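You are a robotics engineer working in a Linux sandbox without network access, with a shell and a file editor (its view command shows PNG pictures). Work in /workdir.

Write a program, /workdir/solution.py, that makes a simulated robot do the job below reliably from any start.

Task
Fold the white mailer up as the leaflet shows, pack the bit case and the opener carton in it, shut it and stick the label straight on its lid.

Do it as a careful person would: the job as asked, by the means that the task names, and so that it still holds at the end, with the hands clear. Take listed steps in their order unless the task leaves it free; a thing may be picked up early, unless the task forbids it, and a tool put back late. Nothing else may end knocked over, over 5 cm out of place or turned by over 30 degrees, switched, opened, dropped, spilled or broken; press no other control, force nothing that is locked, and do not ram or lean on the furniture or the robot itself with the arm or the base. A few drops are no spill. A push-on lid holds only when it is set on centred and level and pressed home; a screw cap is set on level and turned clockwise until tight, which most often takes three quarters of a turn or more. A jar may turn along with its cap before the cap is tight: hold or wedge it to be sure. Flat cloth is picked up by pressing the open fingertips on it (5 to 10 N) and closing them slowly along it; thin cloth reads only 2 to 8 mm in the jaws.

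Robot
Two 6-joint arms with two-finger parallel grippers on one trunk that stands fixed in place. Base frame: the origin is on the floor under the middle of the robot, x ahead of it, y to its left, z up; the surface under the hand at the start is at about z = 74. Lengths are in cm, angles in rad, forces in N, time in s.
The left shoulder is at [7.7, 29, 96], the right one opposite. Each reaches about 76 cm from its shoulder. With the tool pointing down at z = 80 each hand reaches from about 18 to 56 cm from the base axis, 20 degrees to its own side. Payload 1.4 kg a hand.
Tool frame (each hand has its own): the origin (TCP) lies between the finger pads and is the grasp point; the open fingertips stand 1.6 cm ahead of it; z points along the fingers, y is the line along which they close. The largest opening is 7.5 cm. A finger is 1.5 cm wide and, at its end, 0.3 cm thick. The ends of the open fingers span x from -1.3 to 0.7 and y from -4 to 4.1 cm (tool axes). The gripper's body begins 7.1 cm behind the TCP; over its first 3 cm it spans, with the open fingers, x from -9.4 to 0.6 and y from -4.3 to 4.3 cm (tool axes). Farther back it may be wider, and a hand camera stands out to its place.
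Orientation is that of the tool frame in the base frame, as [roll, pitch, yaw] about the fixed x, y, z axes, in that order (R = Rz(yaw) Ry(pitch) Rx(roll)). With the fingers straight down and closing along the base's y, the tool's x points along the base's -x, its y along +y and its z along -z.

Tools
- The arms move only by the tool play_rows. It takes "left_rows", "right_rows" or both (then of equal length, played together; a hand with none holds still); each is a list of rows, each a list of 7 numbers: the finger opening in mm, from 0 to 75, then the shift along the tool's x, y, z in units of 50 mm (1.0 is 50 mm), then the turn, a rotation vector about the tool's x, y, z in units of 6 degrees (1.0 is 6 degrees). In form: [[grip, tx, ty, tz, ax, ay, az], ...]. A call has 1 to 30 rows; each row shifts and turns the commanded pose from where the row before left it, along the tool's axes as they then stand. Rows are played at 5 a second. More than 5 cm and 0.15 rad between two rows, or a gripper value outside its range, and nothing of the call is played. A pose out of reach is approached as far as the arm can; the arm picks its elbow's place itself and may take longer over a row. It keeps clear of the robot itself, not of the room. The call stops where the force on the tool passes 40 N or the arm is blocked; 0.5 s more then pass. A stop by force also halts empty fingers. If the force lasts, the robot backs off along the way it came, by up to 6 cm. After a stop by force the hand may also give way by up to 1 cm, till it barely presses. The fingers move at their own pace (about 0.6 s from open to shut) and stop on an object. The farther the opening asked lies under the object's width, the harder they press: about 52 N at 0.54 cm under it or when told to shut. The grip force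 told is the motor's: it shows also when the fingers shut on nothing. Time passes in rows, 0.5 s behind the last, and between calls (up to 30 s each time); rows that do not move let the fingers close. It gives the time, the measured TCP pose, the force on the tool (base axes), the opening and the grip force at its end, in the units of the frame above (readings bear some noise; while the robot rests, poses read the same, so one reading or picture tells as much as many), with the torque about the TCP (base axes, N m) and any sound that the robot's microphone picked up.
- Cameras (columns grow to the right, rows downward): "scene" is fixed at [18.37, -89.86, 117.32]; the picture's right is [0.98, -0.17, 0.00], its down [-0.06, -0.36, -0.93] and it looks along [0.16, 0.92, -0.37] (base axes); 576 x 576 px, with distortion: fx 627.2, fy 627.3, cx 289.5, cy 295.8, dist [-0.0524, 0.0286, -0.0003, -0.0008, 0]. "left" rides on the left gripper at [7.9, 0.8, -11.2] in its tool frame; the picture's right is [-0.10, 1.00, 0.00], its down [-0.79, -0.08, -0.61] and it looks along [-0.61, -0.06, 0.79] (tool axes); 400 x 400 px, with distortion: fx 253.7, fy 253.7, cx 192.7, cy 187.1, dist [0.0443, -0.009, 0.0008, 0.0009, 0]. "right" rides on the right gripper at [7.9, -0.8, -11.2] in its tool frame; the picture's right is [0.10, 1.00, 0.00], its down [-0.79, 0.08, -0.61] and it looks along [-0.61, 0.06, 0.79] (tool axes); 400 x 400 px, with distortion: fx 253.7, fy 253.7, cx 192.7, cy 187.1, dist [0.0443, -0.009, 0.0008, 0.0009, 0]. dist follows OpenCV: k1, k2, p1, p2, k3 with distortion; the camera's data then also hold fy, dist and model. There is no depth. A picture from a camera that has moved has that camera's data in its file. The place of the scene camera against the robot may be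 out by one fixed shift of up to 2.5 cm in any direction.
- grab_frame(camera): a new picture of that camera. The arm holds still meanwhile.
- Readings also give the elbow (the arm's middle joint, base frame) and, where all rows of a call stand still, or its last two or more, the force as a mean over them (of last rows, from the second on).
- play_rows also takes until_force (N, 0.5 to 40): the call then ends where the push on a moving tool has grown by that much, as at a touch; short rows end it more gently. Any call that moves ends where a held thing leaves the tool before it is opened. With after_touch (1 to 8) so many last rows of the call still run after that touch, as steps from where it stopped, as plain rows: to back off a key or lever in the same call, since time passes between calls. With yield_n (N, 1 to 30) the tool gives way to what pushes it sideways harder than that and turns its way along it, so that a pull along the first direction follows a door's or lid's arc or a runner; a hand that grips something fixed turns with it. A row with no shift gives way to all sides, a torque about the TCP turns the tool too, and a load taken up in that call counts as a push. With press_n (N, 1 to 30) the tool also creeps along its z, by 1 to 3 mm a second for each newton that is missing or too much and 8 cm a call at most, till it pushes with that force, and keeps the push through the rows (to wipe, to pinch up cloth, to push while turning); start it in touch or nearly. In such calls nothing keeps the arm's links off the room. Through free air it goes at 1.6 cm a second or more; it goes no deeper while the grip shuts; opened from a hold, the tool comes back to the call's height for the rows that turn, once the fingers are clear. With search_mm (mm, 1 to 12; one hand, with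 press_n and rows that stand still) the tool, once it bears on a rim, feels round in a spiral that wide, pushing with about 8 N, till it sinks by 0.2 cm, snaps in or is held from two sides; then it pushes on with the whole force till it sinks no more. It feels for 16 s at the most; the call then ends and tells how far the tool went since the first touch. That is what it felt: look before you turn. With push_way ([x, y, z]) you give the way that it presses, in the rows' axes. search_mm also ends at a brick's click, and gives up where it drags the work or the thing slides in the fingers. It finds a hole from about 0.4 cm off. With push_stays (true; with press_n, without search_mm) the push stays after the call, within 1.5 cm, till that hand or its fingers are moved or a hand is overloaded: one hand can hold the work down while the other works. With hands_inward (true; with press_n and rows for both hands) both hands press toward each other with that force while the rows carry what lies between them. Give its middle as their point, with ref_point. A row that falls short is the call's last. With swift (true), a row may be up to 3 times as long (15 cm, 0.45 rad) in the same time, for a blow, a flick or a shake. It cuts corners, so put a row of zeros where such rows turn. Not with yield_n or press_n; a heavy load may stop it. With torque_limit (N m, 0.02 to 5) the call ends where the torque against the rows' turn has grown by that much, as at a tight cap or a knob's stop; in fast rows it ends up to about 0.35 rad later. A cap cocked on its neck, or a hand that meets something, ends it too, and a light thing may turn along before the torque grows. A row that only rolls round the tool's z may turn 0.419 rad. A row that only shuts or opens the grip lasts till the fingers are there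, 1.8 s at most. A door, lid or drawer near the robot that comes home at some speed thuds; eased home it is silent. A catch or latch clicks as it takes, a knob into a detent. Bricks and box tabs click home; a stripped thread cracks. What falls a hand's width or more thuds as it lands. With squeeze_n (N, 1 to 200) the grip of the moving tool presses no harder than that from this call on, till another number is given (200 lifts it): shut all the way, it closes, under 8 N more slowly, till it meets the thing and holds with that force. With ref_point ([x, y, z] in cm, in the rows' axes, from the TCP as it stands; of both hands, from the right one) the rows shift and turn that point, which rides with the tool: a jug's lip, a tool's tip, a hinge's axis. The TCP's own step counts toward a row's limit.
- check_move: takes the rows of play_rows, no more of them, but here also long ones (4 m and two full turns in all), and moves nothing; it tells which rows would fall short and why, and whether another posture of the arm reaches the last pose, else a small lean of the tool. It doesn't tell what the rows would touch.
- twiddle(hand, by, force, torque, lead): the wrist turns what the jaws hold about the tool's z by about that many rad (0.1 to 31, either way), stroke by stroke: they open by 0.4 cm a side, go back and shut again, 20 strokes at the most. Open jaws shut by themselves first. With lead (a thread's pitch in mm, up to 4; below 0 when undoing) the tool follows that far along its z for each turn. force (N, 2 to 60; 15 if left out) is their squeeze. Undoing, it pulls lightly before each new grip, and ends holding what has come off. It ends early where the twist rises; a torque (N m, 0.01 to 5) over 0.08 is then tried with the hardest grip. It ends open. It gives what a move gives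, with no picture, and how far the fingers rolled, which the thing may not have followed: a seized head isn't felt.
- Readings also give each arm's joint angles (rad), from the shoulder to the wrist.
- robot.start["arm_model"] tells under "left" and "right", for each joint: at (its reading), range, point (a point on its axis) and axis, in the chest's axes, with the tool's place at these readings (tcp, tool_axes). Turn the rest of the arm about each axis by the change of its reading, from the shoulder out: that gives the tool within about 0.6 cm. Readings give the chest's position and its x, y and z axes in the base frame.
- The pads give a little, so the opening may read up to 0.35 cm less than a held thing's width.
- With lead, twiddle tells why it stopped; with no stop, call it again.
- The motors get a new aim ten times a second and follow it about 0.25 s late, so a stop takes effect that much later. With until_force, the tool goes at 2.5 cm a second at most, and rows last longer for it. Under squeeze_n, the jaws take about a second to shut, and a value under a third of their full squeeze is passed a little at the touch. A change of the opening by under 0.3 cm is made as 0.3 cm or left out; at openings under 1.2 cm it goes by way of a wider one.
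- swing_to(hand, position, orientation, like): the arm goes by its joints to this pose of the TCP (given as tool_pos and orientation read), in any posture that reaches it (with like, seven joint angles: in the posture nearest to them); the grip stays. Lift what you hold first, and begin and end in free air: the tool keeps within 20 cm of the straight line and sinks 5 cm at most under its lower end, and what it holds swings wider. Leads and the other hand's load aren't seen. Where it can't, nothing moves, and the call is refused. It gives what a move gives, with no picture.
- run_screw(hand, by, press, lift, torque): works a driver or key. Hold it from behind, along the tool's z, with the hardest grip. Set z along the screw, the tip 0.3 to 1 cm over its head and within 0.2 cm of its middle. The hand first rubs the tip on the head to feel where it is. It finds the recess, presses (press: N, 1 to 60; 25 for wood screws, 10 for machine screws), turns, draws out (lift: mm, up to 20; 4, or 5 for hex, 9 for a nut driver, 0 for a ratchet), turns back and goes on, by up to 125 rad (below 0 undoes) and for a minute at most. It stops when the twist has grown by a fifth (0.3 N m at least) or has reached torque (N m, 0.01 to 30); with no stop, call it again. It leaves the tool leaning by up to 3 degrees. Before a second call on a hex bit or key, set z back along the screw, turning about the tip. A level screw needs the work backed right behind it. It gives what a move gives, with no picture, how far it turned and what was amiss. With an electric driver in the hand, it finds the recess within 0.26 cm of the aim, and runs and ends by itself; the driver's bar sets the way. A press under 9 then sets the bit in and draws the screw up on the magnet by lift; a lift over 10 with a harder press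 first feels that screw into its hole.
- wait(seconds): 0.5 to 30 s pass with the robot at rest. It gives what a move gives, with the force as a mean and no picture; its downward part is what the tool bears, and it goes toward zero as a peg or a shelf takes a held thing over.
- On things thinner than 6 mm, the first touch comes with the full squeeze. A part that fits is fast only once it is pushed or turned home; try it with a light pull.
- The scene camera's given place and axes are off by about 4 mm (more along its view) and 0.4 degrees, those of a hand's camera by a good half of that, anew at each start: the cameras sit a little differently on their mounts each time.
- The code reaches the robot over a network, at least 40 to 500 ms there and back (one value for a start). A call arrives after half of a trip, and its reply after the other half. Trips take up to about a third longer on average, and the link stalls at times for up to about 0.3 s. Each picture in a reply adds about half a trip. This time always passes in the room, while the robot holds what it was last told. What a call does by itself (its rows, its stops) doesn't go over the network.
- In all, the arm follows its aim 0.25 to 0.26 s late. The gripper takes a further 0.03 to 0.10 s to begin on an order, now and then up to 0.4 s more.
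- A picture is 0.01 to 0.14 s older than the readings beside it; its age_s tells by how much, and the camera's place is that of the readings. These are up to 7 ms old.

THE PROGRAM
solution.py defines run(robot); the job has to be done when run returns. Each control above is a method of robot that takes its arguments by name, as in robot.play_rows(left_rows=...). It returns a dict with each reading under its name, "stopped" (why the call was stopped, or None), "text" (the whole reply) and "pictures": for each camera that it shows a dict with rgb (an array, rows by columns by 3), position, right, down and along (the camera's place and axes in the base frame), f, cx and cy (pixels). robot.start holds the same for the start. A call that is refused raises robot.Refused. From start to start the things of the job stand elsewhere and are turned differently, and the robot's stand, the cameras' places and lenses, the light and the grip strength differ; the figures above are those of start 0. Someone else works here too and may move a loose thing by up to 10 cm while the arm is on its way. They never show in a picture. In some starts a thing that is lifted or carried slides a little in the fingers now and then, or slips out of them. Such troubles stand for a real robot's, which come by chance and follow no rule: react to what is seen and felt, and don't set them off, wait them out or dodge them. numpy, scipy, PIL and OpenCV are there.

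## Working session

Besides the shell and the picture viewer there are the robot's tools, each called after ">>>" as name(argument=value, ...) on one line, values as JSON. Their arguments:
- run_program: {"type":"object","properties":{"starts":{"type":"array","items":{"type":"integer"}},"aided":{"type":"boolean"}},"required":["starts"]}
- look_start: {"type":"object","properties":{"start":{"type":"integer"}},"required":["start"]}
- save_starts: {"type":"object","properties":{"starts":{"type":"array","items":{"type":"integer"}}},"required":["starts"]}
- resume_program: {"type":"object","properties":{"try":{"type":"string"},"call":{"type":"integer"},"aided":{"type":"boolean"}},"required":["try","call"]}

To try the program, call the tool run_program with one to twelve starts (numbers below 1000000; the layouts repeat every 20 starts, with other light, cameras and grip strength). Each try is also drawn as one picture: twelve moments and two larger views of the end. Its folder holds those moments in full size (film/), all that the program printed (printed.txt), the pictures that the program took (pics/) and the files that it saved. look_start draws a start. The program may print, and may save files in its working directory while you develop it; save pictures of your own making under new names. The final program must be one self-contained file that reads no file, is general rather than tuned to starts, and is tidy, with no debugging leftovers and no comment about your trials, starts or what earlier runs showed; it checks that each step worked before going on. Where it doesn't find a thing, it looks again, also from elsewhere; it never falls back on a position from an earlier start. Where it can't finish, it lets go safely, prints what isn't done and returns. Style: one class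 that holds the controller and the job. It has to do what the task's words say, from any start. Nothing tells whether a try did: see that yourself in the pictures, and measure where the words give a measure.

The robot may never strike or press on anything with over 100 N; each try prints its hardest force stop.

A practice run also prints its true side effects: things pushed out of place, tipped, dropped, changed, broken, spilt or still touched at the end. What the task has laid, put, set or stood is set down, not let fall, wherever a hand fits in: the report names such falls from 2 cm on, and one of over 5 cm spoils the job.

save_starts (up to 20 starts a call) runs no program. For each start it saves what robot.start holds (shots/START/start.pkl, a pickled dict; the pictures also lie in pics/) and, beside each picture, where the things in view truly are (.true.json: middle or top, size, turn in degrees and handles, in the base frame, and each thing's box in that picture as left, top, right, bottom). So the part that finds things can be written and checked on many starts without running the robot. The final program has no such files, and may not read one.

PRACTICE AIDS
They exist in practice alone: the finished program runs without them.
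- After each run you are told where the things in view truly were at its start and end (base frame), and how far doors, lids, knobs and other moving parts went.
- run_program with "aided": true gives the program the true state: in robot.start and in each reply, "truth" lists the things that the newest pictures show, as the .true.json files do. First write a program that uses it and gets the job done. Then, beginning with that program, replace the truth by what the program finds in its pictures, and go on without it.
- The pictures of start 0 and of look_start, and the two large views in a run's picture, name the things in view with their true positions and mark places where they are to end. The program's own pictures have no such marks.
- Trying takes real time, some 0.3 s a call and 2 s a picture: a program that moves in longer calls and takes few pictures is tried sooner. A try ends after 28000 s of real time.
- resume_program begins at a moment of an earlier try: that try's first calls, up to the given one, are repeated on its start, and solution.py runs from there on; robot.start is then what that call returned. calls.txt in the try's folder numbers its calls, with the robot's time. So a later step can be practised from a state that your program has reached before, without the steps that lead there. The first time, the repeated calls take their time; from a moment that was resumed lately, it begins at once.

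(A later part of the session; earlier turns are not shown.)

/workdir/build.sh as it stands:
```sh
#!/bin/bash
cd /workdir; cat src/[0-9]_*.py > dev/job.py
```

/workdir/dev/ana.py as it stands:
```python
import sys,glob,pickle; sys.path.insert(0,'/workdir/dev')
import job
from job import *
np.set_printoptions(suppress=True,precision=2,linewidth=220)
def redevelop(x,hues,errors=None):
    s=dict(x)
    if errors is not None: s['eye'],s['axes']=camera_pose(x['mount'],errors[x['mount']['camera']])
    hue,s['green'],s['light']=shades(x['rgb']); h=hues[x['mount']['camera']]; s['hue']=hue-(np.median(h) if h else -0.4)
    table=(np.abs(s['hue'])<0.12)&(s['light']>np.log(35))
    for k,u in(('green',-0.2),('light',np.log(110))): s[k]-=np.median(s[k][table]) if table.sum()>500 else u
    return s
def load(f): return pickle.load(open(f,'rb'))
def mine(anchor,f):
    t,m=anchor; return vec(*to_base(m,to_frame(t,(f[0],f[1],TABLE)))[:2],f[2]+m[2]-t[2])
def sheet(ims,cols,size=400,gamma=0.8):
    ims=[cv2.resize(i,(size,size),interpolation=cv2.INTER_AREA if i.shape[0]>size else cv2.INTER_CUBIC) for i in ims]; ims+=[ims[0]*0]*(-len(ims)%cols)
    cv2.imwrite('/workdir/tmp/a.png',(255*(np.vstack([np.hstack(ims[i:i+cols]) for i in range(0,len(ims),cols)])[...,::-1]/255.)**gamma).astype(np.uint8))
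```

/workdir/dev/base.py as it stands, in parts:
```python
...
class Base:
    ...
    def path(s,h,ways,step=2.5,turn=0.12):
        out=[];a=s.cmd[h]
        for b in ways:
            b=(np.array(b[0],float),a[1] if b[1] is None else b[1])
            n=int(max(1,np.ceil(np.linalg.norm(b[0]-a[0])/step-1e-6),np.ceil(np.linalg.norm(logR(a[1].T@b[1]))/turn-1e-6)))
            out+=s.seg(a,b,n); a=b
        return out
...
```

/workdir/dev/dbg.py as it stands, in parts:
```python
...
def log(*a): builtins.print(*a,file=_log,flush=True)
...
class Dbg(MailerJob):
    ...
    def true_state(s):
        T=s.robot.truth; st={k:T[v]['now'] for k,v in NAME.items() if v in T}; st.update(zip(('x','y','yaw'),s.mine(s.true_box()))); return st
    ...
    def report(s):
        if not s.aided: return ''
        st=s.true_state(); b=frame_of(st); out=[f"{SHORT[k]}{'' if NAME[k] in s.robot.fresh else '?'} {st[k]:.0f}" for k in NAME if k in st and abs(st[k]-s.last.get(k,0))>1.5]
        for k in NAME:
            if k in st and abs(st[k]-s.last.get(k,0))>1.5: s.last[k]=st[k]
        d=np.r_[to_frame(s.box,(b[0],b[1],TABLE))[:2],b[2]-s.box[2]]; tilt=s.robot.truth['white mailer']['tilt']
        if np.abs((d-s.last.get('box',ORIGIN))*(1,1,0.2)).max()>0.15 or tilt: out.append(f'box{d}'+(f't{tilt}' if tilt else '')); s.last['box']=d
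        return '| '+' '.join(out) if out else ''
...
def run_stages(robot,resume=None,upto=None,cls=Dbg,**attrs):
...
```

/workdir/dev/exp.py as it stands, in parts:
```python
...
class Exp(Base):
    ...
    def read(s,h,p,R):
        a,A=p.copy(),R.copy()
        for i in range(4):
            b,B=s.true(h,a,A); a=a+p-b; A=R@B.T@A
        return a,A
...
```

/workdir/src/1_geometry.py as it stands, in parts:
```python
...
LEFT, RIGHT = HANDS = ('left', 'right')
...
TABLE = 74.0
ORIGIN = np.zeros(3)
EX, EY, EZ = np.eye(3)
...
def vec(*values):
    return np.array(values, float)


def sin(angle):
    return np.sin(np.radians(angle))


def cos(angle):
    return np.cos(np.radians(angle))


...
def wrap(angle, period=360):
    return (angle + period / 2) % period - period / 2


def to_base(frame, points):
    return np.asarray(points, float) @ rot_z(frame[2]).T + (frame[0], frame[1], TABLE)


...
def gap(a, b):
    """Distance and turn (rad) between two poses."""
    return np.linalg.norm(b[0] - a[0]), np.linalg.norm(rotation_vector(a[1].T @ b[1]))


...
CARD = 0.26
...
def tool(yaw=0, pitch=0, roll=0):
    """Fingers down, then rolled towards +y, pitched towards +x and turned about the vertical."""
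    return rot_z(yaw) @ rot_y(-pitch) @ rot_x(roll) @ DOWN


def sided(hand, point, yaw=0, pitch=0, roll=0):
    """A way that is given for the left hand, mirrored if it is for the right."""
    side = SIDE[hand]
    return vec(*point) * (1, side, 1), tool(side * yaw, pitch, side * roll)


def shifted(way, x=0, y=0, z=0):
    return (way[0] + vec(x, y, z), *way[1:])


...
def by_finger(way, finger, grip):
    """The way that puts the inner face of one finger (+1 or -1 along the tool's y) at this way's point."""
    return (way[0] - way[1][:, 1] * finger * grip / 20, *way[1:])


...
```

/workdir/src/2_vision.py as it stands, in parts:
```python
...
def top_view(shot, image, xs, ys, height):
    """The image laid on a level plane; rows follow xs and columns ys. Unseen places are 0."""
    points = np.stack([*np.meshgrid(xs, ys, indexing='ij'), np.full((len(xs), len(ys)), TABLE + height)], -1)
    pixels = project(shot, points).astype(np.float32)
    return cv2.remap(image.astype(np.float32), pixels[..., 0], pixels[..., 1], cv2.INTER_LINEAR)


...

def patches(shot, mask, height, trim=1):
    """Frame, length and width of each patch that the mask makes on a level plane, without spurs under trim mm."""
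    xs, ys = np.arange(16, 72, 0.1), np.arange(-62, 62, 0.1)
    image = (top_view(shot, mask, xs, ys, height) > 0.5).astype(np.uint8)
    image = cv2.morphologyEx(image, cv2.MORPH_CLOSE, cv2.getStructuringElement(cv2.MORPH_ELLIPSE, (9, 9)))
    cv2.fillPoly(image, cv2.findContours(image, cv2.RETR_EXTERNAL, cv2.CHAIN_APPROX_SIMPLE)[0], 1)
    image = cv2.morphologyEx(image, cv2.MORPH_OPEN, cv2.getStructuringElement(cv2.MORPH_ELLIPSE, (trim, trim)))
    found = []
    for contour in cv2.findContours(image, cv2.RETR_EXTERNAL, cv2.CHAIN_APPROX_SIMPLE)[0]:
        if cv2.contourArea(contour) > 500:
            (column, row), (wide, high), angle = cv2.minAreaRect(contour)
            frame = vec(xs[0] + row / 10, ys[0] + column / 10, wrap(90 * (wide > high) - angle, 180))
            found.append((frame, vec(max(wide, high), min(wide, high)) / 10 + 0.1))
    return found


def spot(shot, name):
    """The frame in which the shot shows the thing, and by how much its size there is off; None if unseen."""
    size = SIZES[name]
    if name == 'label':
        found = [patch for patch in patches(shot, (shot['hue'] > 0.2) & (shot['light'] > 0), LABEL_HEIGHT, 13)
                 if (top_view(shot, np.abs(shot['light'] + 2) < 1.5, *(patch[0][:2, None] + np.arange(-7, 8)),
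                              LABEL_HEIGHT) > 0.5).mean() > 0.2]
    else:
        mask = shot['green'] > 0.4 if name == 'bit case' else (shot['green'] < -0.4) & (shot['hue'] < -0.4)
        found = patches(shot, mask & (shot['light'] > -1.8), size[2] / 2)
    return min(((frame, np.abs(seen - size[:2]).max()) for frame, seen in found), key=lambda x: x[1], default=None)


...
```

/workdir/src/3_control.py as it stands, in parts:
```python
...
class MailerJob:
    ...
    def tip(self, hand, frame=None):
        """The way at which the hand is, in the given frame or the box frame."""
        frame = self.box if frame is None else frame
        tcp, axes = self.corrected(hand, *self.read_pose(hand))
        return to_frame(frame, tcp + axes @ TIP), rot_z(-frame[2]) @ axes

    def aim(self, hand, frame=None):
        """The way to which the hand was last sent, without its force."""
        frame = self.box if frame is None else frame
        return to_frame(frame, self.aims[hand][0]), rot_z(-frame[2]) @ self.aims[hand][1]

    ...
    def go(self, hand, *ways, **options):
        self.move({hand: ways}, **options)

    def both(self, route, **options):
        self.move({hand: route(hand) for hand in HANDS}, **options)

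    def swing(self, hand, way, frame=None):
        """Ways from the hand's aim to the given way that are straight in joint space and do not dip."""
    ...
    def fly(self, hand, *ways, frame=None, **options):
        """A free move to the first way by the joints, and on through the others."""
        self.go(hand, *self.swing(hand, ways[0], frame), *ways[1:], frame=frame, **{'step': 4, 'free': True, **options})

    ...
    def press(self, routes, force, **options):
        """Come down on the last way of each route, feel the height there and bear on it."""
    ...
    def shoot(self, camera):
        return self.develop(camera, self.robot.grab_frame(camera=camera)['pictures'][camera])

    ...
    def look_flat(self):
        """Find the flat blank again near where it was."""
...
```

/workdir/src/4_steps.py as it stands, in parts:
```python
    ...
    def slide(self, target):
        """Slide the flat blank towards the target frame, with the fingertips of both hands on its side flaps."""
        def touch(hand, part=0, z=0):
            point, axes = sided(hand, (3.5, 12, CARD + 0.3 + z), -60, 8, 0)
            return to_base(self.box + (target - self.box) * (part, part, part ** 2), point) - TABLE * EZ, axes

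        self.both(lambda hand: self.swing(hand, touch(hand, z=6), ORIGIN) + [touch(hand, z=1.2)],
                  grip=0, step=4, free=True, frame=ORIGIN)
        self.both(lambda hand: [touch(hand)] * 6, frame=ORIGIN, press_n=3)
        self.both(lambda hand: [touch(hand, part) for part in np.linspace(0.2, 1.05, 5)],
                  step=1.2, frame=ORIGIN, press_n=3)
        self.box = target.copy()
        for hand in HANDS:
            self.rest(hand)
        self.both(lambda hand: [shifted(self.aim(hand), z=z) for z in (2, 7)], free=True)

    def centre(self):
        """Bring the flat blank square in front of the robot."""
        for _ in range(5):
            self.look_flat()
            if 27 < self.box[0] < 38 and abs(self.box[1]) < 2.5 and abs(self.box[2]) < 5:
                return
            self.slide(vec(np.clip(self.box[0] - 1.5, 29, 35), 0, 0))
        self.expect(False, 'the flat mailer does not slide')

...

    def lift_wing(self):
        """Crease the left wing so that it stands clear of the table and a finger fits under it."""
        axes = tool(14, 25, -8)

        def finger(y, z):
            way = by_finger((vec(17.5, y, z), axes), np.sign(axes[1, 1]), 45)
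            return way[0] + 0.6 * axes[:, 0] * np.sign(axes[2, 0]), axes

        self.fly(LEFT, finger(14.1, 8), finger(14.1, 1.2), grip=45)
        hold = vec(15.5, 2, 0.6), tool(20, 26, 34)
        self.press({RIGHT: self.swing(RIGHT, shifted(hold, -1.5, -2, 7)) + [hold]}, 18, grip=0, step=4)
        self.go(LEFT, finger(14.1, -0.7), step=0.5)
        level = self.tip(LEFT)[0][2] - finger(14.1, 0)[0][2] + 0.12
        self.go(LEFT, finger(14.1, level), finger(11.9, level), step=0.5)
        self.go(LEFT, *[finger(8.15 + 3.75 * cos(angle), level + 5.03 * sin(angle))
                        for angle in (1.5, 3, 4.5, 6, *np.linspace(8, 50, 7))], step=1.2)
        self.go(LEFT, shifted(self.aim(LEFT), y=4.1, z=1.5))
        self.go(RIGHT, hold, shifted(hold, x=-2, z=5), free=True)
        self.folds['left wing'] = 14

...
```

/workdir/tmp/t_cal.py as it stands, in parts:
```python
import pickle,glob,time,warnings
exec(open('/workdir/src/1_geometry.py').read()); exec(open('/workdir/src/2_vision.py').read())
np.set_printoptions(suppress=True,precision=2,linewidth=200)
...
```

View /workdir/runs/099_start8/film.png

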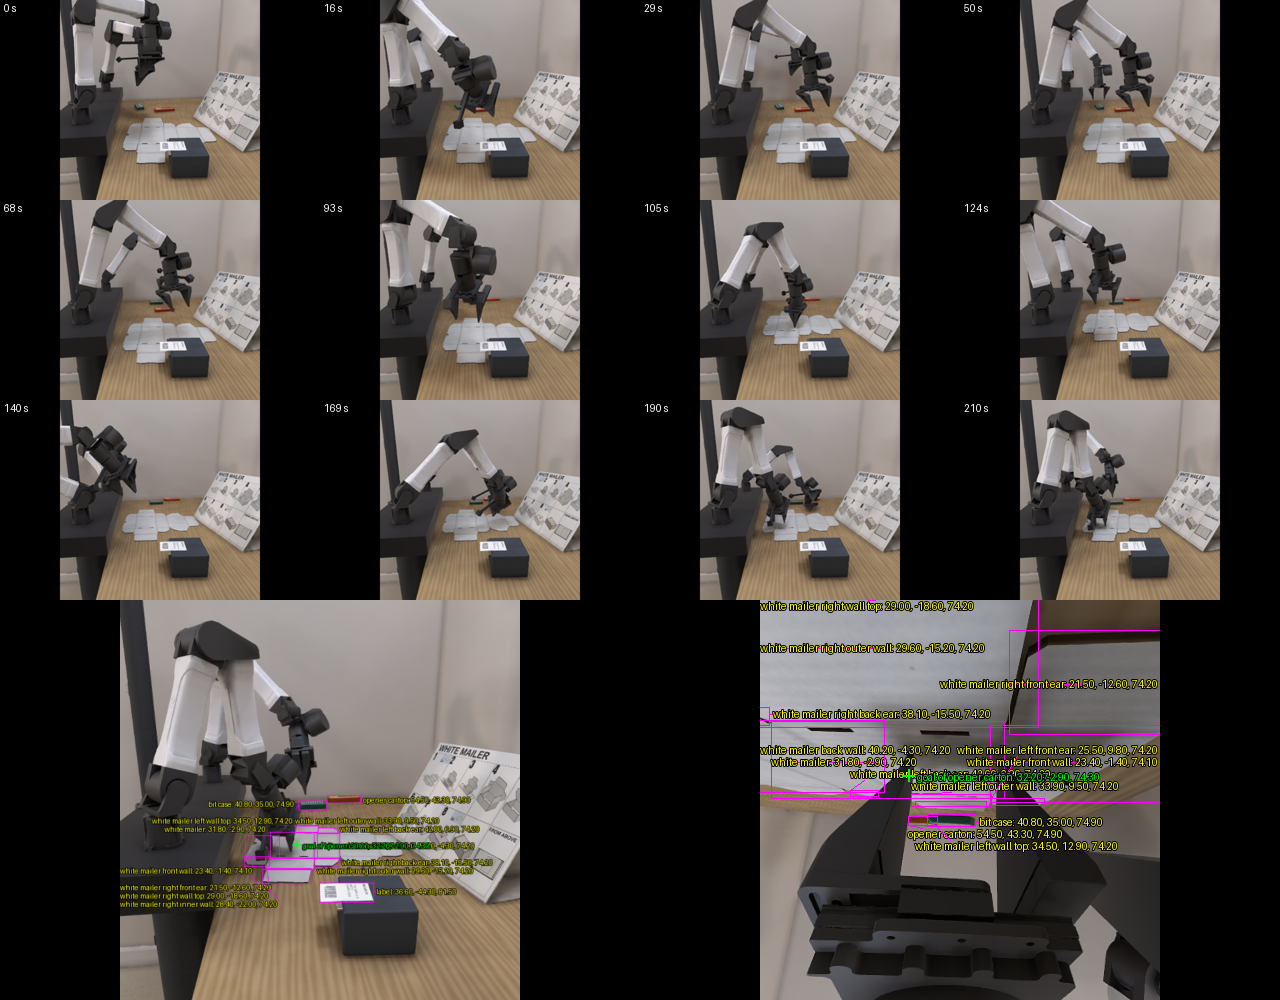

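```bash
cd /workdir/runs; for s in 12 19; do cut -c1-210 099_start$s/log.txt | sed -n '/^anchor/,$p' | grep -v 'survey:\|^misfits\|find:\|pick:\|set_down\|clear_table\|look_flat' ; echo; done | cut -c1-200 | awk 'length>0' | head -130
```

```text
anchor (array([38.8,  7.4, 24.2]), array([38.6,  7.4, 24.5]))
left [-0.2  0.2  0.4  6.  -0.1  0.9] [-0.5 -0.6 -0.5  0.8 -0.7  0.1  0.   0.   0.2 -0.  -0.1 -0.   0.6  0.2 -0.1  0.3  0.2 -0.1]
right [ 0.1 -0.1  0.1 -1.7  0.1  1.9] [-0.5  0.8  1.5  0.1  0.2 -0.1  0.   0.2 -0.1 -0.7  0.   0.  -0.7 -0.2 -0.1  0.7  0.2 -0.1]
== clear call 16
found bit case [43.7 37.7 75. ] error [0.09, -0.48] -0.3 pictures 2
found opener carton [55.1 41.9 43.1] error [0.12, -0.1] -0.3 pictures 2
== centre call 24
FLAT [38.7  7.4 24.4] 
29 [44] slide:1033 L[3.7 11.9 2.1] e[0.2 -0.1 0.4] F[0 -1 2] o0.0 R[3.6 -11.8 2.2] e[0.1 0.2 0.4] F[2 1 2] o0.0 
30 [46] slide:1035 L[3.6 11.9 0.2] e[0.1 -0.1 -0.3] F[-2 2 6] o0.0 R[3.5 -11.9 0.1] e[-0. 0.1 -0.4] F[-6 0 4] o0.0 
31 [50] slide:1036 L[2. 4. 0.2] e[0.1 0.4 -0.4] F[-2 5 4] o0.0 R[-5.7 -16.9 0.1] e[3.3 0.8 -0.4] F[6 3 8] o0.0 | box[ -5.   -4.3 -13.1]
32 [51] slide:1041 L[3.9 11.7 6.9] e[0.1 -0.1 -0.3] F[1 -1 -2] o0.0 R[3.4 -11.8 6.2] e[-2. -1.4 -0.9] F[0 -1 -2] o0.0 | box[ 0.7  1.2 10.2]
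FLAT [35.8  1.3 10.1] | box[-0.1 -0.1  0.1]
37 [57] slide:1033 L[3.5 11.7 1.9] e[-0. -0.3 0.1] F[1 0 1] o0.0 R[2.9 -11.9 1.8] e[-0.6 0.1 0.1] F[0 -2 3] o0.0 
38 [59] slide:1035 L[3.4 11.9 0.2] e[-0.1 -0.1 -0.3] F[-2 2 5] o0.0 R[3.3 -12. 0.2] e[-0.2 0. -0.4] F[-3 -1 5] o0.0 
39 [61] slide:1036 L[3.9 10.4 0.2] e[-0.1 0.4 -0.3] F[-3 3 2] o0.0 R[1.5 -12.7 0.2] e[2.2 0.9 -0.4] F[5 2 6] o0.0 | box[-0.7 -0.7 -2.9]
40 [62] slide:1041 L[3.7 12.1 6.8] e[0.2 -0.1 -0.4] F[0 0 -2] o0.0 R[3.5 -11.8 6.4] e[-1.6 -0.9 -0.7] F[-1 0 -2] o0.0 | box[0.8 0.4 6.6]
FLAT [35.1  0.6  6.4] | box[-0.1 -0.2  0.1]
45 [68] slide:1033 L[3.4 11.8 2. ] e[-0.1 -0.2 0.2] F[1 -1 2] o0.0 R[3.1 -12.1 1.9] e[-0.4 -0.1 0.2] F[0 0 2] o0.0 
46 [70] slide:1035 L[3.5 11.8 0.2] e[-0. -0.2 -0.4] F[-3 2 5] o0.0 R[3.2 -12. 0.2] e[-0.3 -0. -0.4] F[-4 -2 5] o0.0 
47 [72] slide:1036 L[3.3 11.5 0.2] e[0. 0.5 -0.4] F[-2 6 4] o0.0 R[2.5 -12.1 0.2] e[2.1 0.7 -0.4] F[6 1 7] o0.0 | box[-0.3 -0.2 -0.3]
48 [73] slide:1041 L[3.6 12.1 6.7] e[0.1 -0.3 -0.5] F[-1 0 -2] o0.0 R[3.8 -12.1 6.5] e[-1.5 -0.9 -0.7] F[-1 -1 -1] o0.0 | box[1.2 0.3 5.4]
FLAT [34.8  0.4  5.2] | box[-0.1 -0.1  0.2]
53 [79] slide:1033 L[3.4 11.9 1.9] e[-0.1 -0.1 0.2] F[-2 2 3] o0.0 R[2.9 -12.1 1.9] e[-0.6 -0.1 0.2] F[-1 -1 2] o0.0 
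54 [81] slide:1035 L[3.4 11.9 0.2] e[-0.1 -0.1 -0.4] F[-3 2 4] o0.0 R[3.1 -12.1 0.1] e[-0.4 -0.1 -0.4] F[-4 -1 6] o0.0 
55 [82] slide:1036 L[3.3 11.7 0.2] e[0.3 0.5 -0.4] F[-1 4 4] o0.0 R[2.5 -12.1 0.2] e[1.8 0.5 -0.4] F[5 1 7] o0.0 
56 [84] slide:1041 L[3.8 12. 6.9] e[0. -0.5 -0.3] F[1 -1 -2] o0.0 R[3.6 -12. 6.6] e[-1.5 -0.6 -0.5] F[1 1 -3] o0.0 | box[1.2 0.2 4.8]
FLAT [34.5  0.4  4.4] | box[-0.  -0.1  0.3]
== survey call 60
anchor (array([34.7,  0.3,  4.4]), array([34.5,  0.4,  4.4]))
left [-0.2  0.3  0.4  6.   0.1  0.8] [-0.4 -0.6 -0.4  0.9 -0.9  0.1  0.   0.1  0.1  0.2 -0.4 -0.   0.4  0.2  0.   0.   0.1  0. ]
right [ 0.1 -0.2  0.4 -1.9  0.3  1.8] [-0.8  0.8  1.8 -0.   0.4 -0.1  0.   0.1  0.1 -1.1  0.2  0.  -0.5 -0.1  0.1  1.1  0.7 -0.1]
== wing call 85
86 [123] lift_wing:1062 L[18.4 11.9 2.1] e[-0. -0.2 0.4] F[0 0 2] o4.49 
87 [126] lift_wing:1064 R[15.3 2. 2.2] e[-0.2 -0. 0.1] F[-7 -3 1] o0.0 
88 [127] lift_wing:1064 R[15.5 2.1 0.5] e[-0. 0.1 0.3] F[-2 -1 4] o0.0 
89 [129] lift_wing:1064 R[15.4 1.9 -0. ] e[-0.1 -0.1 -0.5] F[-3 -3 21] o0.0 
90 [130] lift_wing:1065 L[18.4 12. 0.2] e[-0.1 -0. 0.4] F[-7 2 14] o4.49 
91 [132] lift_wing:1067 L[18.3 11.2 0.2] e[-0.1 1.3 -0.1] F[-5 5 5] o4.52 
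92 [136] lift_wing:1068 L[18.4 10. 3.6] e[-0.1 1.5 -0.6] F[1 3 -1] o4.52 | Lwing 37
93 [137] lift_wing:1070 L[18.4 12.6 5.3] e[-0. 0. -0.4] F[4 -3 0] o4.49 | Lwing 14
94 [139] lift_wing:1071 R[13.5 2.1 5.4] e[-0. 0.1 -0.2] F[8 2 -3] o0.0 
== lid call 94
95 [143] raise_lid:1079 L[16. 13.6 4.9] e[-0. -0.1 -0.1] F[2 0 0] o7.51 
96 [145] raise_lid:1082 R[-3.2 -4.9 2.4] e[-0.2 0.1 0.3] F[0 0 2] o4.96 
97 [147] raise_lid:1082 R[-3. -4.8 0.5] e[-0. 0.2 0.2] F[-5 -3 10] o4.96 | box[ 0.1  0.1 -0. ]
98 [149] raise_lid:1082 R[-3.2 -5. 0.2] e[-0.2 -0. -0.3] F[-4 -5 23] o4.96 
99 [152] raise_lid:1083 L[17.6 8.9 3.7] e[0.1 -0. -0.1] F[2 0 0] o7.51 | Lwing 16
100 [158] raise_lid:1084 L[1.2 6.5 12. ] e[0.8 0. -0.1] F[6 -2 -2] o7.51 | back 96 lid 6 box[ 0.6 -0.1 -3.3]
101 [159] raise_lid:1086 L[2.2 6.5 12.2] e[0.6 -0. -0.1] F[-2 1 0] o5.0 | lid 4 box[ 0.5 -0.  -2.2] the right forearm leant on something, up to 4 N
102 [160] raise_lid:1086 L[3.3 6.4 12.3] e[0.5 -0.1 -0.1] F[-1 0 0] o2.52 
103 [162] raise_lid:1086 L[4.7 6.4 12.6] e[0.6 -0.1 -0. ] F[-2 2 0] o0.24 | Lwing 6
104 [163] raise_lid:1088 L[4.3 6.5 12.5] e[0.6 -0. -0.1] F[3 0 9] o0.24 
105 [166] raise_lid:1089 R[-4.9 -10.9 8.1] e[0.1 0.1 -0.1] F[2 2 -2] o4.96 
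== back call 105
106 [170] fold_back_wall:1095 L[3. 6. 12.6] e[-0.7 -0.5 0.1] F[-3 0 4] o0.24 R[-3. -35.8 17.9] e[0. 0.2 -0.1] F[-4 3 -2] o4.96 | back 84 lid 12 Lfe 2 Louter 2 box[-3.  -1.2 -1.7]t2
107 [172] fold_back_wall:1096 R[-1.1 -20.7 15. ] e[-0.1 0.3 0. ] F[-4 1 -1] o7.48 | box[-3.  -1.2 -1.8]t2
110 LOOK look:97 [36.2  1.4  6.2] {'back': 83, 'lid': 12, 'Lfe': 2, 'Lwing': 5, 'Louter': 2}
111 [176] fold_back_wall:1098 L[-3.8 6.5 8.7] e[0. -0. 0.] F[1 0 5] o0.2 | back 136 lid 3 Lwing 4 Louter 0 box[-0.  -0.2 -1.1]
114 LOOK look:97 [36.2  1.2  5.1] {'back': 136, 'lid': 3, 'Lbe': -2, 'Lwing': 4}
115 [181] fold_back_wall:1102 R[4.4 -2.7 6.5] e[-0.1 -0.2 -0.1] F[-4 -2 1] o0.0 | Lbe -2 Rbe -2 box[0.  0.1 0. ]
116 [183] fold_back_wall:1103 R[1.7 -2.7 3.5] e[0. -0.2 -0.3] F[3 0 11] o0.0 | back 140 lid -2 Lbe -5 Rbe -5
117 [185] fold_back_wall:1104 L[-4.3 6.6 7.8] e[0.5 0.1 0.8] F[-16 14 16] o0.24 R[0.8 -3.1 2.2] e[-0. -0.6 -0.5] F[7 -1 30] o0.0 | back 146 lid -8 Lbe -19 Rbe -19
118 [188] fold_back_wall:1106 | back 153 lid -16 Lbe -42 Rbe -42
119 [190] fold_back_wall:1107 L[-2.2 6.7 8.5] e[-0.1 0.2 -0.4] F[-2 0 0] o0.24 | back 160 lid -53 Lbe -69 Rbe -69
120 [194] fold_back_wall:1108 | Lbe -73 Rbe -73
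121 [196] fold_back_wall:1109 L[-4.2 6.7 7.3] e[-0.2 0.2 -0.5] F[1 -3 1] o0.2 | back 162 lid -36 Lbe -77 Rbe -77
122 [198] fold_back_wall:1110 L[-2.5 6.8 9.2] e[-0.5 0.3 -0.7] F[0 1 0] o0.2 R[1.3 -2.8 3.2] e[-0.4 -0.3 -0.6] F[4 2 -1] o0.0 | back 149 lid -35 Lbe -47 Rbe -47 box[-0.1 -0.1 -1.1]
123 [200] fold_back_wall:1112 R[3.1 -13.9 13.7] e[0.1 0.1 -0.3] F[7 2 0] o0.0 | Lbe -45 Rbe -45
124 [203] fold_back_wall:1113 L[6.3 6.7 12.1] e[-0.4 0.2 -0.2] F[-6 0 6] o0.2 | back 106 Lbe -42 Rbe -42 box[ 0.3 -0.2 -0.4]
125 [205] fold_back_wall:1114 L[6.6 6.6 12.1] e[-0.1 0.1 -0.2] F[-4 1 1] o5.0 | back 94 lid -29 Lwing 10
126 [206] fold_back_wall:1116 R[-1. -20.9 15.2] e[0. 0.1 0.2] F[1 0 0] o7.51 
129 LOOK look:97 [36.5  1.   4.7] {'back': 94, 'lid': -29, 'Lbe': -42, 'Lwing': 10, 'Rbe': -42}
== end call 129
anchor (array([ 40.9, -11.5,  31.3]), array([ 40.7, -11.4,  31.2]))
left [-0.5  0.3  0.6  2.7 -2.  -1.5] [-0.7 -0.8 -0.3 -0.  -0.4  0.2  0.  -0.2  0.3 -0.2 -0.1 -0.   0.9 -0.1  0.8  0.4  0.8  0.3]
right [-0.1 -0.4  0.3  1.   0.2  3.2] [-0.4  0.1  1.2  0.   0.   0.1  0.  -0.   0.1  0.   0.   0.  -0.8  0.2 -0.6  0.7 -0.7 -0.6]
== clear call 16
found bit case [45.4 31.9 14.3] error [-0.05, -0.24] 0.5 pictures 2
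found opener carton [52.5 23.1 11.3] error [0.15, -0.2] 0.4 pictures 2
found bit case [45.5 31.9 14.3] error [0.03, -0.29] 0.4 pictures 1
found opener carton [52.5 23.2 11.3] error [0.15, -0.14] 0.4 pictures 1
== centre call 46
FLAT [ 40.6 -11.4  31.1] 
51 [73] slide:1033 L[3.7 11.9 2.1] e[0.2 -0.1 0.3] F[-1 5 1] o0.0 R[3.6 -11.9 1.9] e[0.1 0.1 0.2] F[0 -1 2] o0.0 
52 [75] slide:1035 L[3.6 11.8 0.3] e[0.1 -0.2 -0.3] F[-1 0 5] o0.0 R[3.5 -11.9 0.3] e[0. 0.1 -0.3] F[-3 0 6] o0.0 
53 [79] slide:1036 L[10.3 20. 0.4] e[-0.5 -1.2 -0.2] F[-3 0 5] o0.0 R[-0.9 0.2 0.1] e[1.8 -1.2 -0.4] F[5 -2 6] o0.0 | box[  0.6   9.4 -22. ]
54 [80] slide:1041 L[3.9 11.9 6.9] e[-0.2 0.8 -0.5] F[1 0 -2] o0.0 R[3.2 -11.8 6.5] e[-1.5 -0.1 -0.6] F[0 0 -2] o0.0 | box[ 1.1 -2.9  9. ]
FLAT [36.2 -2.9  8.6] | box[-0.1  0.   0.4]
59 [85] slide:1033 L[3.5 12.2 1.9] e[-0. 0.2 0.1] F[-1 0 1] o0.0 R[3.1 -11.7 1.8] e[-0.4 0.3 0.1] F[-2 -2 2] o0.0 
60 [86] slide:1035 L[3.5 12.1 0.3] e[0. 0.1 -0.2] F[-1 2 6] o0.0 R[3.3 -11.7 0.2] e[-0.2 0.3 -0.4] F[-2 0 5] o0.0 
61 [88] slide:1036 L[4.2 13.5 0.3] e[-0.2 -1. -0.2] F[-3 -1 8] o0.0 R[1.7 -9.9 0.1] e[1.3 -0.8 -0.4] F[6 -1 5] o0.0 | box[-0.5  1.3 -2.9]
62 [90] slide:1041 L[3.5 11.7 6.7] e[-0.1 0.7 -0.6] F[0 2 -2] o0.0 R[3.5 -12.2 6.6] e[-1.1 0.3 -0.5] F[0 0 -3] o0.0 | box[ 0.7 -1.5  5. ]
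FLAT [35.6 -1.5  4.6] | box[-0.2 -0.   0.4]
== survey call 66
anchor (array([35.6, -1.6,  5.1]), array([35.4, -1.6,  4.5]))
left [-0.5  0.2  0.6  2.9 -1.9 -1.7] [-1.1 -0.8 -0.4 -0.2 -0.6  0.2  0.  -0.2  0.3  0.3 -0.4 -0.   0.6 -0.4  0.6  0.2  0.5  0.6]
right [-0.3 -0.4  0.8  0.4  0.3  3.1] [-0.5  0.2  0.7 -0.1 -0.1  0.1  0.   0.2  0.4 -0.3  0.1  0.  -0.4  0.5  0.   0.9  0.1 -0.8]
== wing call 91
92 [122] lift_wing:1062 L[18.2 11.7 1.9] e[-0.2 -0.3 0.1] F[-3 1 2] o4.5 | box[0. 0. 0.]
93 [125] lift_wing:1064 R[15.4 2. 2.3] e[-0.1 0. 0.2] F[-7 -3 1] o0.0 
94 [126] lift_wing:1064 R[15.5 2. 0.5] e[0. 0. 0.3] F[1 -1 2] o0.0 
95 [128] lift_wing:1064 R[15.4 1.9 -0. ] e[-0.1 -0.1 -0.5] F[1 -2 21] o0.0 
96 [129] lift_wing:1065 L[18.3 11.9 0.3] e[-0.1 -0.1 0.5] F[-7 2 13] o4.5 
97 [132] lift_wing:1067 L[18.2 11.1 0.3] e[-0.2 1.2 -0.1] F[-4 4 2] o4.52 
98 [134] lift_wing:1068 L[18.3 9.9 3.6] e[-0.1 1.5 -0.6] F[-1 3 -2] o4.54 | Lwing 36
99 [135] lift_wing:1070 L[18.3 12.7 5.4] e[-0.1 0.1 -0.4] F[5 -2 -1] o4.5 | Lwing 13
100 [138] lift_wing:1071 R[13.6 2.1 5.5] e[0.1 0.1 -0.1] F[7 2 -2] o0.0 
== lid call 100
101 [141] raise_lid:1079 L[15.9 13.7 4.9] e[-0.1 -0. -0.1] F[-2 1 2] o7.51 
102 [144] raise_lid:1082 R[-3.2 -5. 2.4] e[-0.2 0. 0.3] F[-1 -2 2] o4.97 
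103 [145] raise_lid:1082 R[-2.9 -4.9 0.4] e[0.1 0.1 0.2] F[-2 -2 8] o4.95 
104 [147] raise_lid:1082 R[-3.2 -5.2 0.2] e[-0.2 -0.2 -0.3] F[-2 -3 25] o4.95 
105 [149] raise_lid:1083 L[17.6 9. 3.6] e[0. 0. -0.2] F[-3 1 4] o7.51 | Lwing 15
106 [156] raise_lid:1084 L[1. 6.7 12. ] e[0.6 0.2 -0.1] F[5 -1 -1] o7.51 | back 93 lid 7 box[ 0.4 -0.1 -1.8]
107 [157] raise_lid:1086 L[2.2 6.6 12.3] e[0.6 0.1 -0. ] F[-2 2 0] o5.0 
108 [158] raise_lid:1086 L[3.3 6.6 12.4] e[0.5 0.1 -0. ] F[2 0 1] o2.52 | lid 6
109 [159] raise_lid:1086 L[4.7 6.5 12.6] e[0.6 0. 0. ] F[-2 2 1] o0.23 | lid 3 Lwing 5
110 [160] raise_lid:1088 L[4.3 6.6 12.4] e[0.6 0.1 -0.1] F[2 1 12] o0.23 | lid 6
111 [163] raise_lid:1089 R[-5.1 -11. 8. ] e[-0.1 -0. -0.1] F[1 0 -2] o4.97 
== back call 111
112 [167] fold_back_wall:1095 L[3.3 6.1 12.6] e[-0.4 -0.4 0.1] F[-2 -1 2] o0.23 R[-2.9 -35.8 18.1] e[0.1 0.2 0.1] F[-4 3 -2] o4.97 | back 86 lid 10 Lfe 2 Louter 2 box[-2.2 -1.2 -1.6]t2
113 [168] fold_back_wall:1096 R[-1. -20.9 15.3] e[-0. 0.1 0.3] F[2 -1 2] o7.45 | box[-2.2 -1.1 -1.6]t2
116 LOOK look:97 [37.   1.6  6.4] {'back': 86, 'lid': 10, 'Lfe': 2, 'Lwing': 4, 'Louter': 2}
117 [172] fold_back_wall:1098 L[-3.7 6.5 8.8] e[0.1 -0. 0.1] F[-1 2 10] o0.23 | back 135 lid 3 box[ 0.2 -0.4 -1.1]
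120 LOOK look:97 [37.3  1.2  5.3] {'back': 135, 'lid': 3, 'Lwing': 4}
121 [175] fold_back_wall:1102 R[4.5 -2.7 6.7] e[0. -0.2 0.1] F[-8 -3 0] o0.0 | Lbe -2 box[0. 0. 0.]
122 [177] fold_back_wall:1103 R[1.6 -2.6 3.3] e[-0.1 -0.1 -0.4] F[6 0 11] o0.0 | back 140 lid -2 Lbe -6 Louter 0 Rbe -6
123 [179] fold_back_wall:1104 L[-4.3 6.6 7.8] e[0.5 0.1 0.8] F[-19 18 16] o0.23 R[0.7 -3.2 1.9] e[-0.1 -0.7 -0.7] F[6 -4 31] o0.0 | back 147 lid -9 Lbe -20 Rbe -20 box[ 0.2 -0.2 -0.7]
124 [182] fold_back_wall:1106 | back 153 lid -16 Lbe -43 Rbe -43
```

```bash
cd /workdir/tmp; ls ../runs/099_start1/pics | tail -12; cat > v.py <<'E'
import sys; sys.path.insert(0,'/workdir/dev')
from ana import *
fs=sorted(glob.glob('/workdir/runs/099_start1/pics/*left.png'))
sheet([cv2.imread(f)[...,::-1] for f in fs[-9:-1:1]],4,320); print(fs[-9:-1])
E
python3 v.py
```

```text
055_left.json
055_left.png
057_left.json
057_left.png
060_left.json
060_left.png
061_left.json
061_left.png
062_right.json
062_right.png
063_scene.json
063_scene.png
['/workdir/runs/099_start1/pics/043_left.png', '/workdir/runs/099_start1/pics/046_left.png', '/workdir/runs/099_start1/pics/048_left.png', '/workdir/runs/099_start1/pics/050_left.png', '/workdir/runs/099_start1/pics/053_left.png', '/workdir/runs/099_start1/pics/055_left.png', '/workdir/runs/099_start1/pics/057_left.png', '/workdir/runs/099_start1/pics/060_left.png']
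```

View /workdir/tmp/a.png

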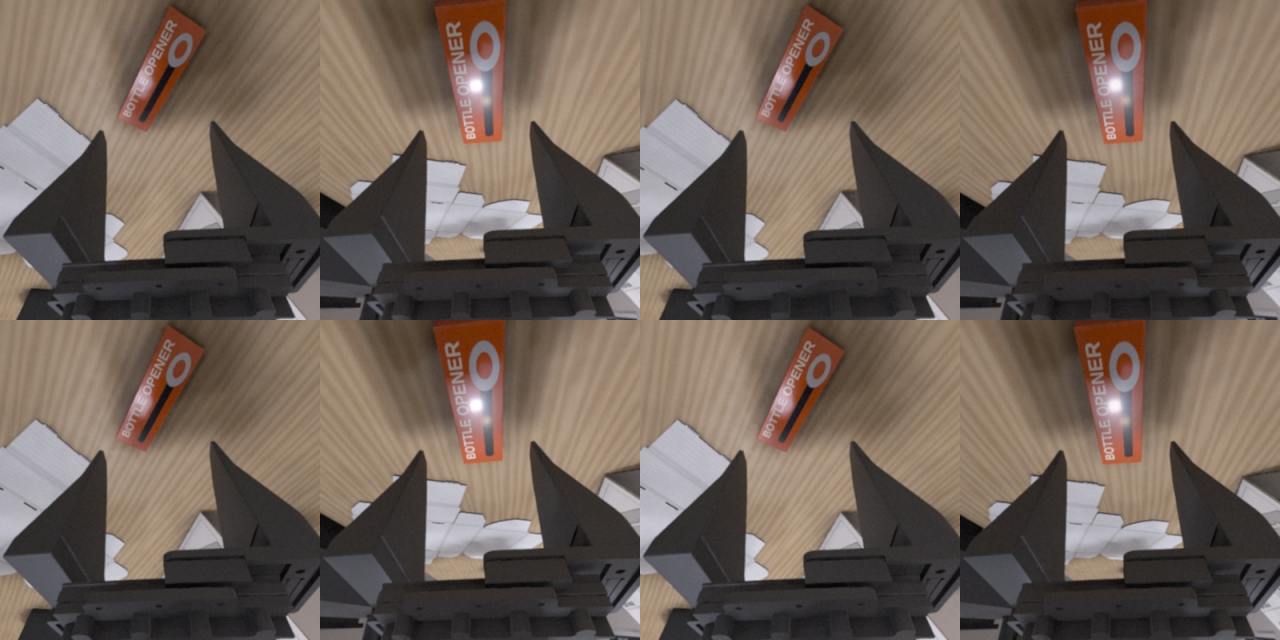

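```bash
cd /workdir/tmp; cat > v.py <<'E'
import sys; sys.path.insert(0,'/workdir/dev')
from ana import *
d=load(sorted(glob.glob('/workdir/runs/099_start1/find_*.pkl'))[-1])
import json
x=d['shots'][0]; s=redevelop(x,d['hues']); ims=[]
p=json.load(open('/workdir/runs/099_start1/pics/060_left.json'))
for rgb in(x['rgb'],cv2.imread('/workdir/runs/099_start1/pics/060_left.png')[...,::-1].copy()):
    s=redevelop(dict(x,rgb=rgb),d['hues']); m=(s['green']<-0.4)&(s['hue']<-0.4)&(s['light']>-1.8)
    ims+=[rgb,np.dstack([m*255]*3).astype(np.uint8),np.dstack([np.clip(128+s['green']*300,0,255)]*3).astype(np.uint8),np.dstack([(s['green']<-0.18)*255]*3).astype(np.uint8)]
sheet(ims,4,320,1)
E
python3 v.py
```

```text
(no output)
```

View /workdir/tmp/a.png

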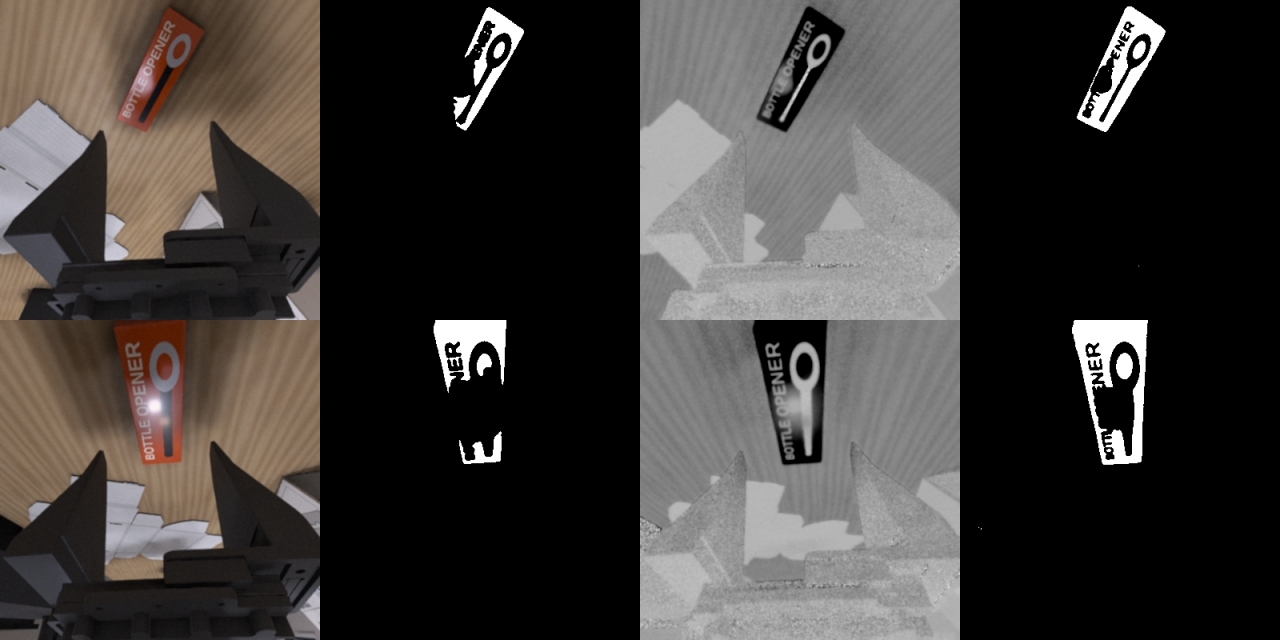

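```bash
cd /workdir; cat > dev/ed.py <<'E'
def sub(f,a,b):
    f='/workdir/'+f; s=open(f).read(); assert s.count(a)==1,(f,a,s.count(a)); open(f,'w').write(s.replace(a,b))
def between(f,a,b,new):
    f='/workdir/'+f; s=open(f).read(); assert s.count(a)==1,(f,a,s.count(a)); i=s.index(a); j=s.index(b,i+1); open(f,'w').write(s[:i]+new+s[j:])
G,V,C,S='src/1_geometry.py','src/2_vision.py','src/3_control.py','src/4_steps.py'
E
cd dev; python3 - <<'E'
from ed import *
between(V,'def patches(','def spot(','''def disc(size):
    return cv2.getStructuringElement(cv2.MORPH_ELLIPSE, (size, size))


def patches(shot, mask, height, trim, bridge):
    """Frame, length and width of each patch that the mask makes on a level plane.

    Spurs under `trim` mm are cut off, and pieces less than `bridge` mm apart count as one.
    """
    xs, ys = np.arange(16, 72, 0.1), np.arange(-62, 62, 0.1)
    image = (top_view(shot, mask, xs, ys, height) > 0.5).astype(np.uint8)
    image = cv2.morphologyEx(image, cv2.MORPH_CLOSE, disc(9))
    cv2.fillPoly(image, cv2.findContours(image, cv2.RETR_EXTERNAL, cv2.CHAIN_APPROX_SIMPLE)[0], 1)
    image = cv2.morphologyEx(image, cv2.MORPH_OPEN, disc(trim))
    groups = cv2.connectedComponents(cv2.dilate(image, np.ones((bridge, bridge), np.uint8)))[1] * image
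    found = []
    for group in np.flatnonzero(np.bincount(groups.ravel())[1:] > 500) + 1:
        (column, row), (wide, high), angle = cv2.minAreaRect(cv2.findNonZero((groups == group).astype(np.uint8)))
        frame = vec(xs[0] + row / 10, ys[0] + column / 10, wrap(90 * (wide > high) - angle, 180))
        found.append((frame, vec(max(wide, high), min(wide, high)) / 10 + 0.1))
    return found


''')
sub(V,"LABEL_HEIGHT, 13)","LABEL_HEIGHT, 13, 1)")
sub(V,"""(shot['green'] < -0.4) & (shot['hue'] < -0.4)""","""shot['green'] < -0.27""")
sub(V,"size[2] / 2)","size[2] / 2, 3, 45)")
between(S,"        def touch(hand, part=0, z=0):","        self.box = target.copy()\n        for hand in HANDS:",'''        def touch(hand, part=0, z=0):
            point, axes = sided(hand, (3.5, 12, CARD + 0.3 + z), -60, 8, 0)
            return to_base(self.box + (target - self.box) * part, point) - TABLE * EZ, axes

        def dragged(hand):
            ways = [touch(hand, part) for part in np.linspace(0, 1.15, 6)]
            lead = (ways[-1][0] - ways[0][0]) / max(gap(ways[0], ways[-1])[0], 1)
            return [shifted(way, *1.5 * lead) for way in ways]

        self.both(lambda hand: self.swing(hand, touch(hand, z=6), ORIGIN) + [touch(hand, z=1.2)],
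                  grip=0, step=4, free=True, frame=ORIGIN)
        self.both(lambda hand: [touch(hand)] * 6, frame=ORIGIN, press_n=3)
        self.both(dragged, step=1.2, frame=ORIGIN, press_n=3)
''')
sub(S,"""        for _ in range(5):
            self.look_flat()""","""        for _ in range(8):
            self.look_flat()""")
sub(S,"    def lift_wing(self):","    def lift_wing(self, firmness=0):")
sub(S,"finger(11.9, level), step=0.5)","finger(11.9 - firmness, level), step=0.5)")
sub(S,"""[finger(8.15 + 3.75 * cos(angle), level""","""[finger(8.15 + 3.75 * cos(angle) - firmness * max(1 - angle / 30, 0), level""")
E
cd ..; ./build.sh; cat > solution.py <<'E'
import sys; sys.path.insert(0,'/workdir/dev')
from dbg import *
class J(Dbg):
    def lift_wing(self):
        axes = tool(14, 25, -8)
        def finger(y, z):
            way = by_finger((vec(17.5, y, z), axes), np.sign(axes[1, 1]), 45)
            return way[0] + 0.6 * axes[:, 0] * np.sign(axes[2, 0]), axes
        self.fly(LEFT, finger(14.1, 8), finger(14.1, 1.2), grip=45)
        hold = vec(15.5, 2, 0.6), tool(20, 26, 34)
        self.press({RIGHT: self.swing(RIGHT, shifted(hold, -1.5, -2, 7)) + [hold]}, 18, grip=0, step=4)
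        for firm in (0,0.7,1.4):
            self.go(LEFT, finger(14.3, 1.2),free=True)
            self.go(LEFT, finger(14.1, -0.7), step=0.5)
            level = self.tip(LEFT)[0][2] - finger(14.1, 0)[0][2] + 0.12
            self.go(LEFT, finger(14.1, level), finger(11.9-firm, level), step=0.5)
            for angles in ((1.5,3),(4.5,6),(8,),(15,),(22,29,36,43,50)):
                self.go(LEFT, *[finger(8.15 + 3.75 * cos(a)-firm*max(1-a/30,0), level + 5.03 * sin(a)) for a in angles], step=1.2)
                self.shoot(LEFT); log(self.report())
            self.go(LEFT, shifted(self.aim(LEFT), y=4.1, z=1.5)); self.shoot(LEFT); log(self.report())
            if self.true_state()['left wing']>8: break
def run(robot): run_stages(robot,resume=('099_start8','wing'),upto='wing',cls=J)
E
```

```text
(no output)
```

>>> resume_program(try="099_start8", call=93, aided=true)

```text
start 8: the program ran to its end; ended at 224 s after 49 calls; force stops 0; side effects: swap box lid is still touched; picture: runs/100_start8/film.png
truly, at the start (base frame, cm): white mailer middle [32.5, -19.2, 74.1], turned -97.0 degrees; bit case middle [27.9, 25.7, 74.9], turned 101.0 degrees; white mailer inside top [32.9, -19.3, 74.3], turned -97.0 degrees; opener carton middle [44.0, 16.5, 74.9], turned -174.0 degrees; label middle [36.6, -44.3, 81.5], turned -97.0 degrees; white mailer left front ear middle [25.5, -6.9, 74.1], turned to -0.0 degrees (shut 90.0, open 0.0); white mailer left inner wall middle [34.8, 0.0, 74.1], turned to 0.0 degrees (shut 90.0, open 0.0); white mailer left wall top middle [34.4, -3.4, 74.1], turned to 0.0 degrees (shut 90.0, open 0.0); white mailer left outer wall middle [34.0, -6.8, 74.1], turned to -0.0 degrees (shut 90.0, open 0.0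); white mailer left back ear middle [42.2, -8.9, 74.1], turned to 0.0 degrees (shut 90.0, open 0.0); white mailer front wall middle [24.1, -18.2, 74.1], turned to 0.0 degrees (shut 90.0, open 0.0); white mailer right front ear middle [22.8, -29.5, 74.1], turned to -0.0 degrees (shut 90.0, open 0.0); white mailer back wall middle [41.0, -20.2, 74.1], turned to -0.0 degrees (shut 90.0, open 0.0); white mailer right outer wall middle [31.0, -31.6, 74.1], turned to -0.0 degrees (shut 90.0, open 0.0); white mailer right wall top middle [30.6, -35.1, 74.1], turned to 0.0 degrees (shut 90.0, open 0.0); white mailer right back ear middle [39.5, -31.5, 74.1], turned to 0.0 degrees (shut 90.0, open 0.0)
truly, at the end (base frame, cm): white mailer middle [30.9, -2.3, 74.2], turned -94.0 degrees; bit case middle [40.8, 35.0, 74.9], turned 180.0 degrees; white mailer inside top [31.3, -2.3, 74.3], turned -94.0 degrees; opener carton middle [54.5, 43.3, 74.9], turned 180.0 degrees; label middle [36.6, -44.3, 81.5], turned -97.0 degrees; white mailer lid middle [47.8, -3.6, 74.1], turned to 0.0 degrees (shut 90.0, open 0.0); white mailer back wall middle [39.5, -3.0, 74.1], turned to -0.0 degrees (shut 90.0, open 0.0); white mailer left lid wing middle [48.7, 6.9, 74.2], turned to 0.0 degrees (shut 90.0, open 0.0); white mailer tuck flap middle [55.8, -4.2, 74.2], turned to 0.0 degrees (shut 90.0, open 0.0); white mailer right lid wing middle [47.1, -14.1, 74.2], turned to 0.0 degrees (shut 90.0, open 0.0); white mailer left back ear middle [40.2, 8.4, 74.2], turned to 0.1 degrees (shut 90.0, open 0.0); white mailer right back ear middle [38.5, -14.3, 74.2], turned to 0.0 degrees (shut 90.0, open 0.0); white mailer left outer wall middle [31.9, 10.2, 74.2], turned to 0.0 degrees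 (shut 90.0, open 0.0); white mailer left wall top middle [32.2, 13.6, 74.2], turned to 0.1 degrees (shut 90.0, open 0.0); white mailer right outer wall middle [30.0, -14.8, 74.2], turned to -0.0 degrees (shut 90.0, open 0.0); white mailer left inner wall middle [32.4, 17.0, 74.2], turned to 0.1 degrees (shut 90.0, open 0.0)
truly, parts that move: white mailer left front ear turns from 90 (shut) to 0 (open) degrees: -0 at the start, -0 to -0 on the way, 0 at the end; white mailer left inner wall turns from 90 (shut) to 0 (open) degrees: 0 at the start, 0 to 0.2 on the way, 0.1 at the end; white mailer left wall top turns from 90 (shut) to 0 (open) degrees: 0 at the start, -0.2 to 0.1 on the way, 0.1 at the end; white mailer left outer wall turns from 90 (shut) to 0 (open) degrees: -0 at the start, -0 to -0 on the way, 0 at the end; white mailer left back ear turns from 90 (shut) to 0 (open) degrees: 0 at the start, 0 to 0.1 on the way, 0.1 at the end; white mailer front wall turns from 90 (shut) to 0 (open) degrees: 0 at the start, 0 to 0 on the way, 0 at the end; white mailer right front ear turns from 90 (shut) to 0 (open) degrees: -0 at the start, -0 to -0 on the way, 0 at the end; white mailer back wall turns from 90 (shut) to 0 (open) degrees: -0 at the start, -0 to -0 on the way, -0 at the end
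```

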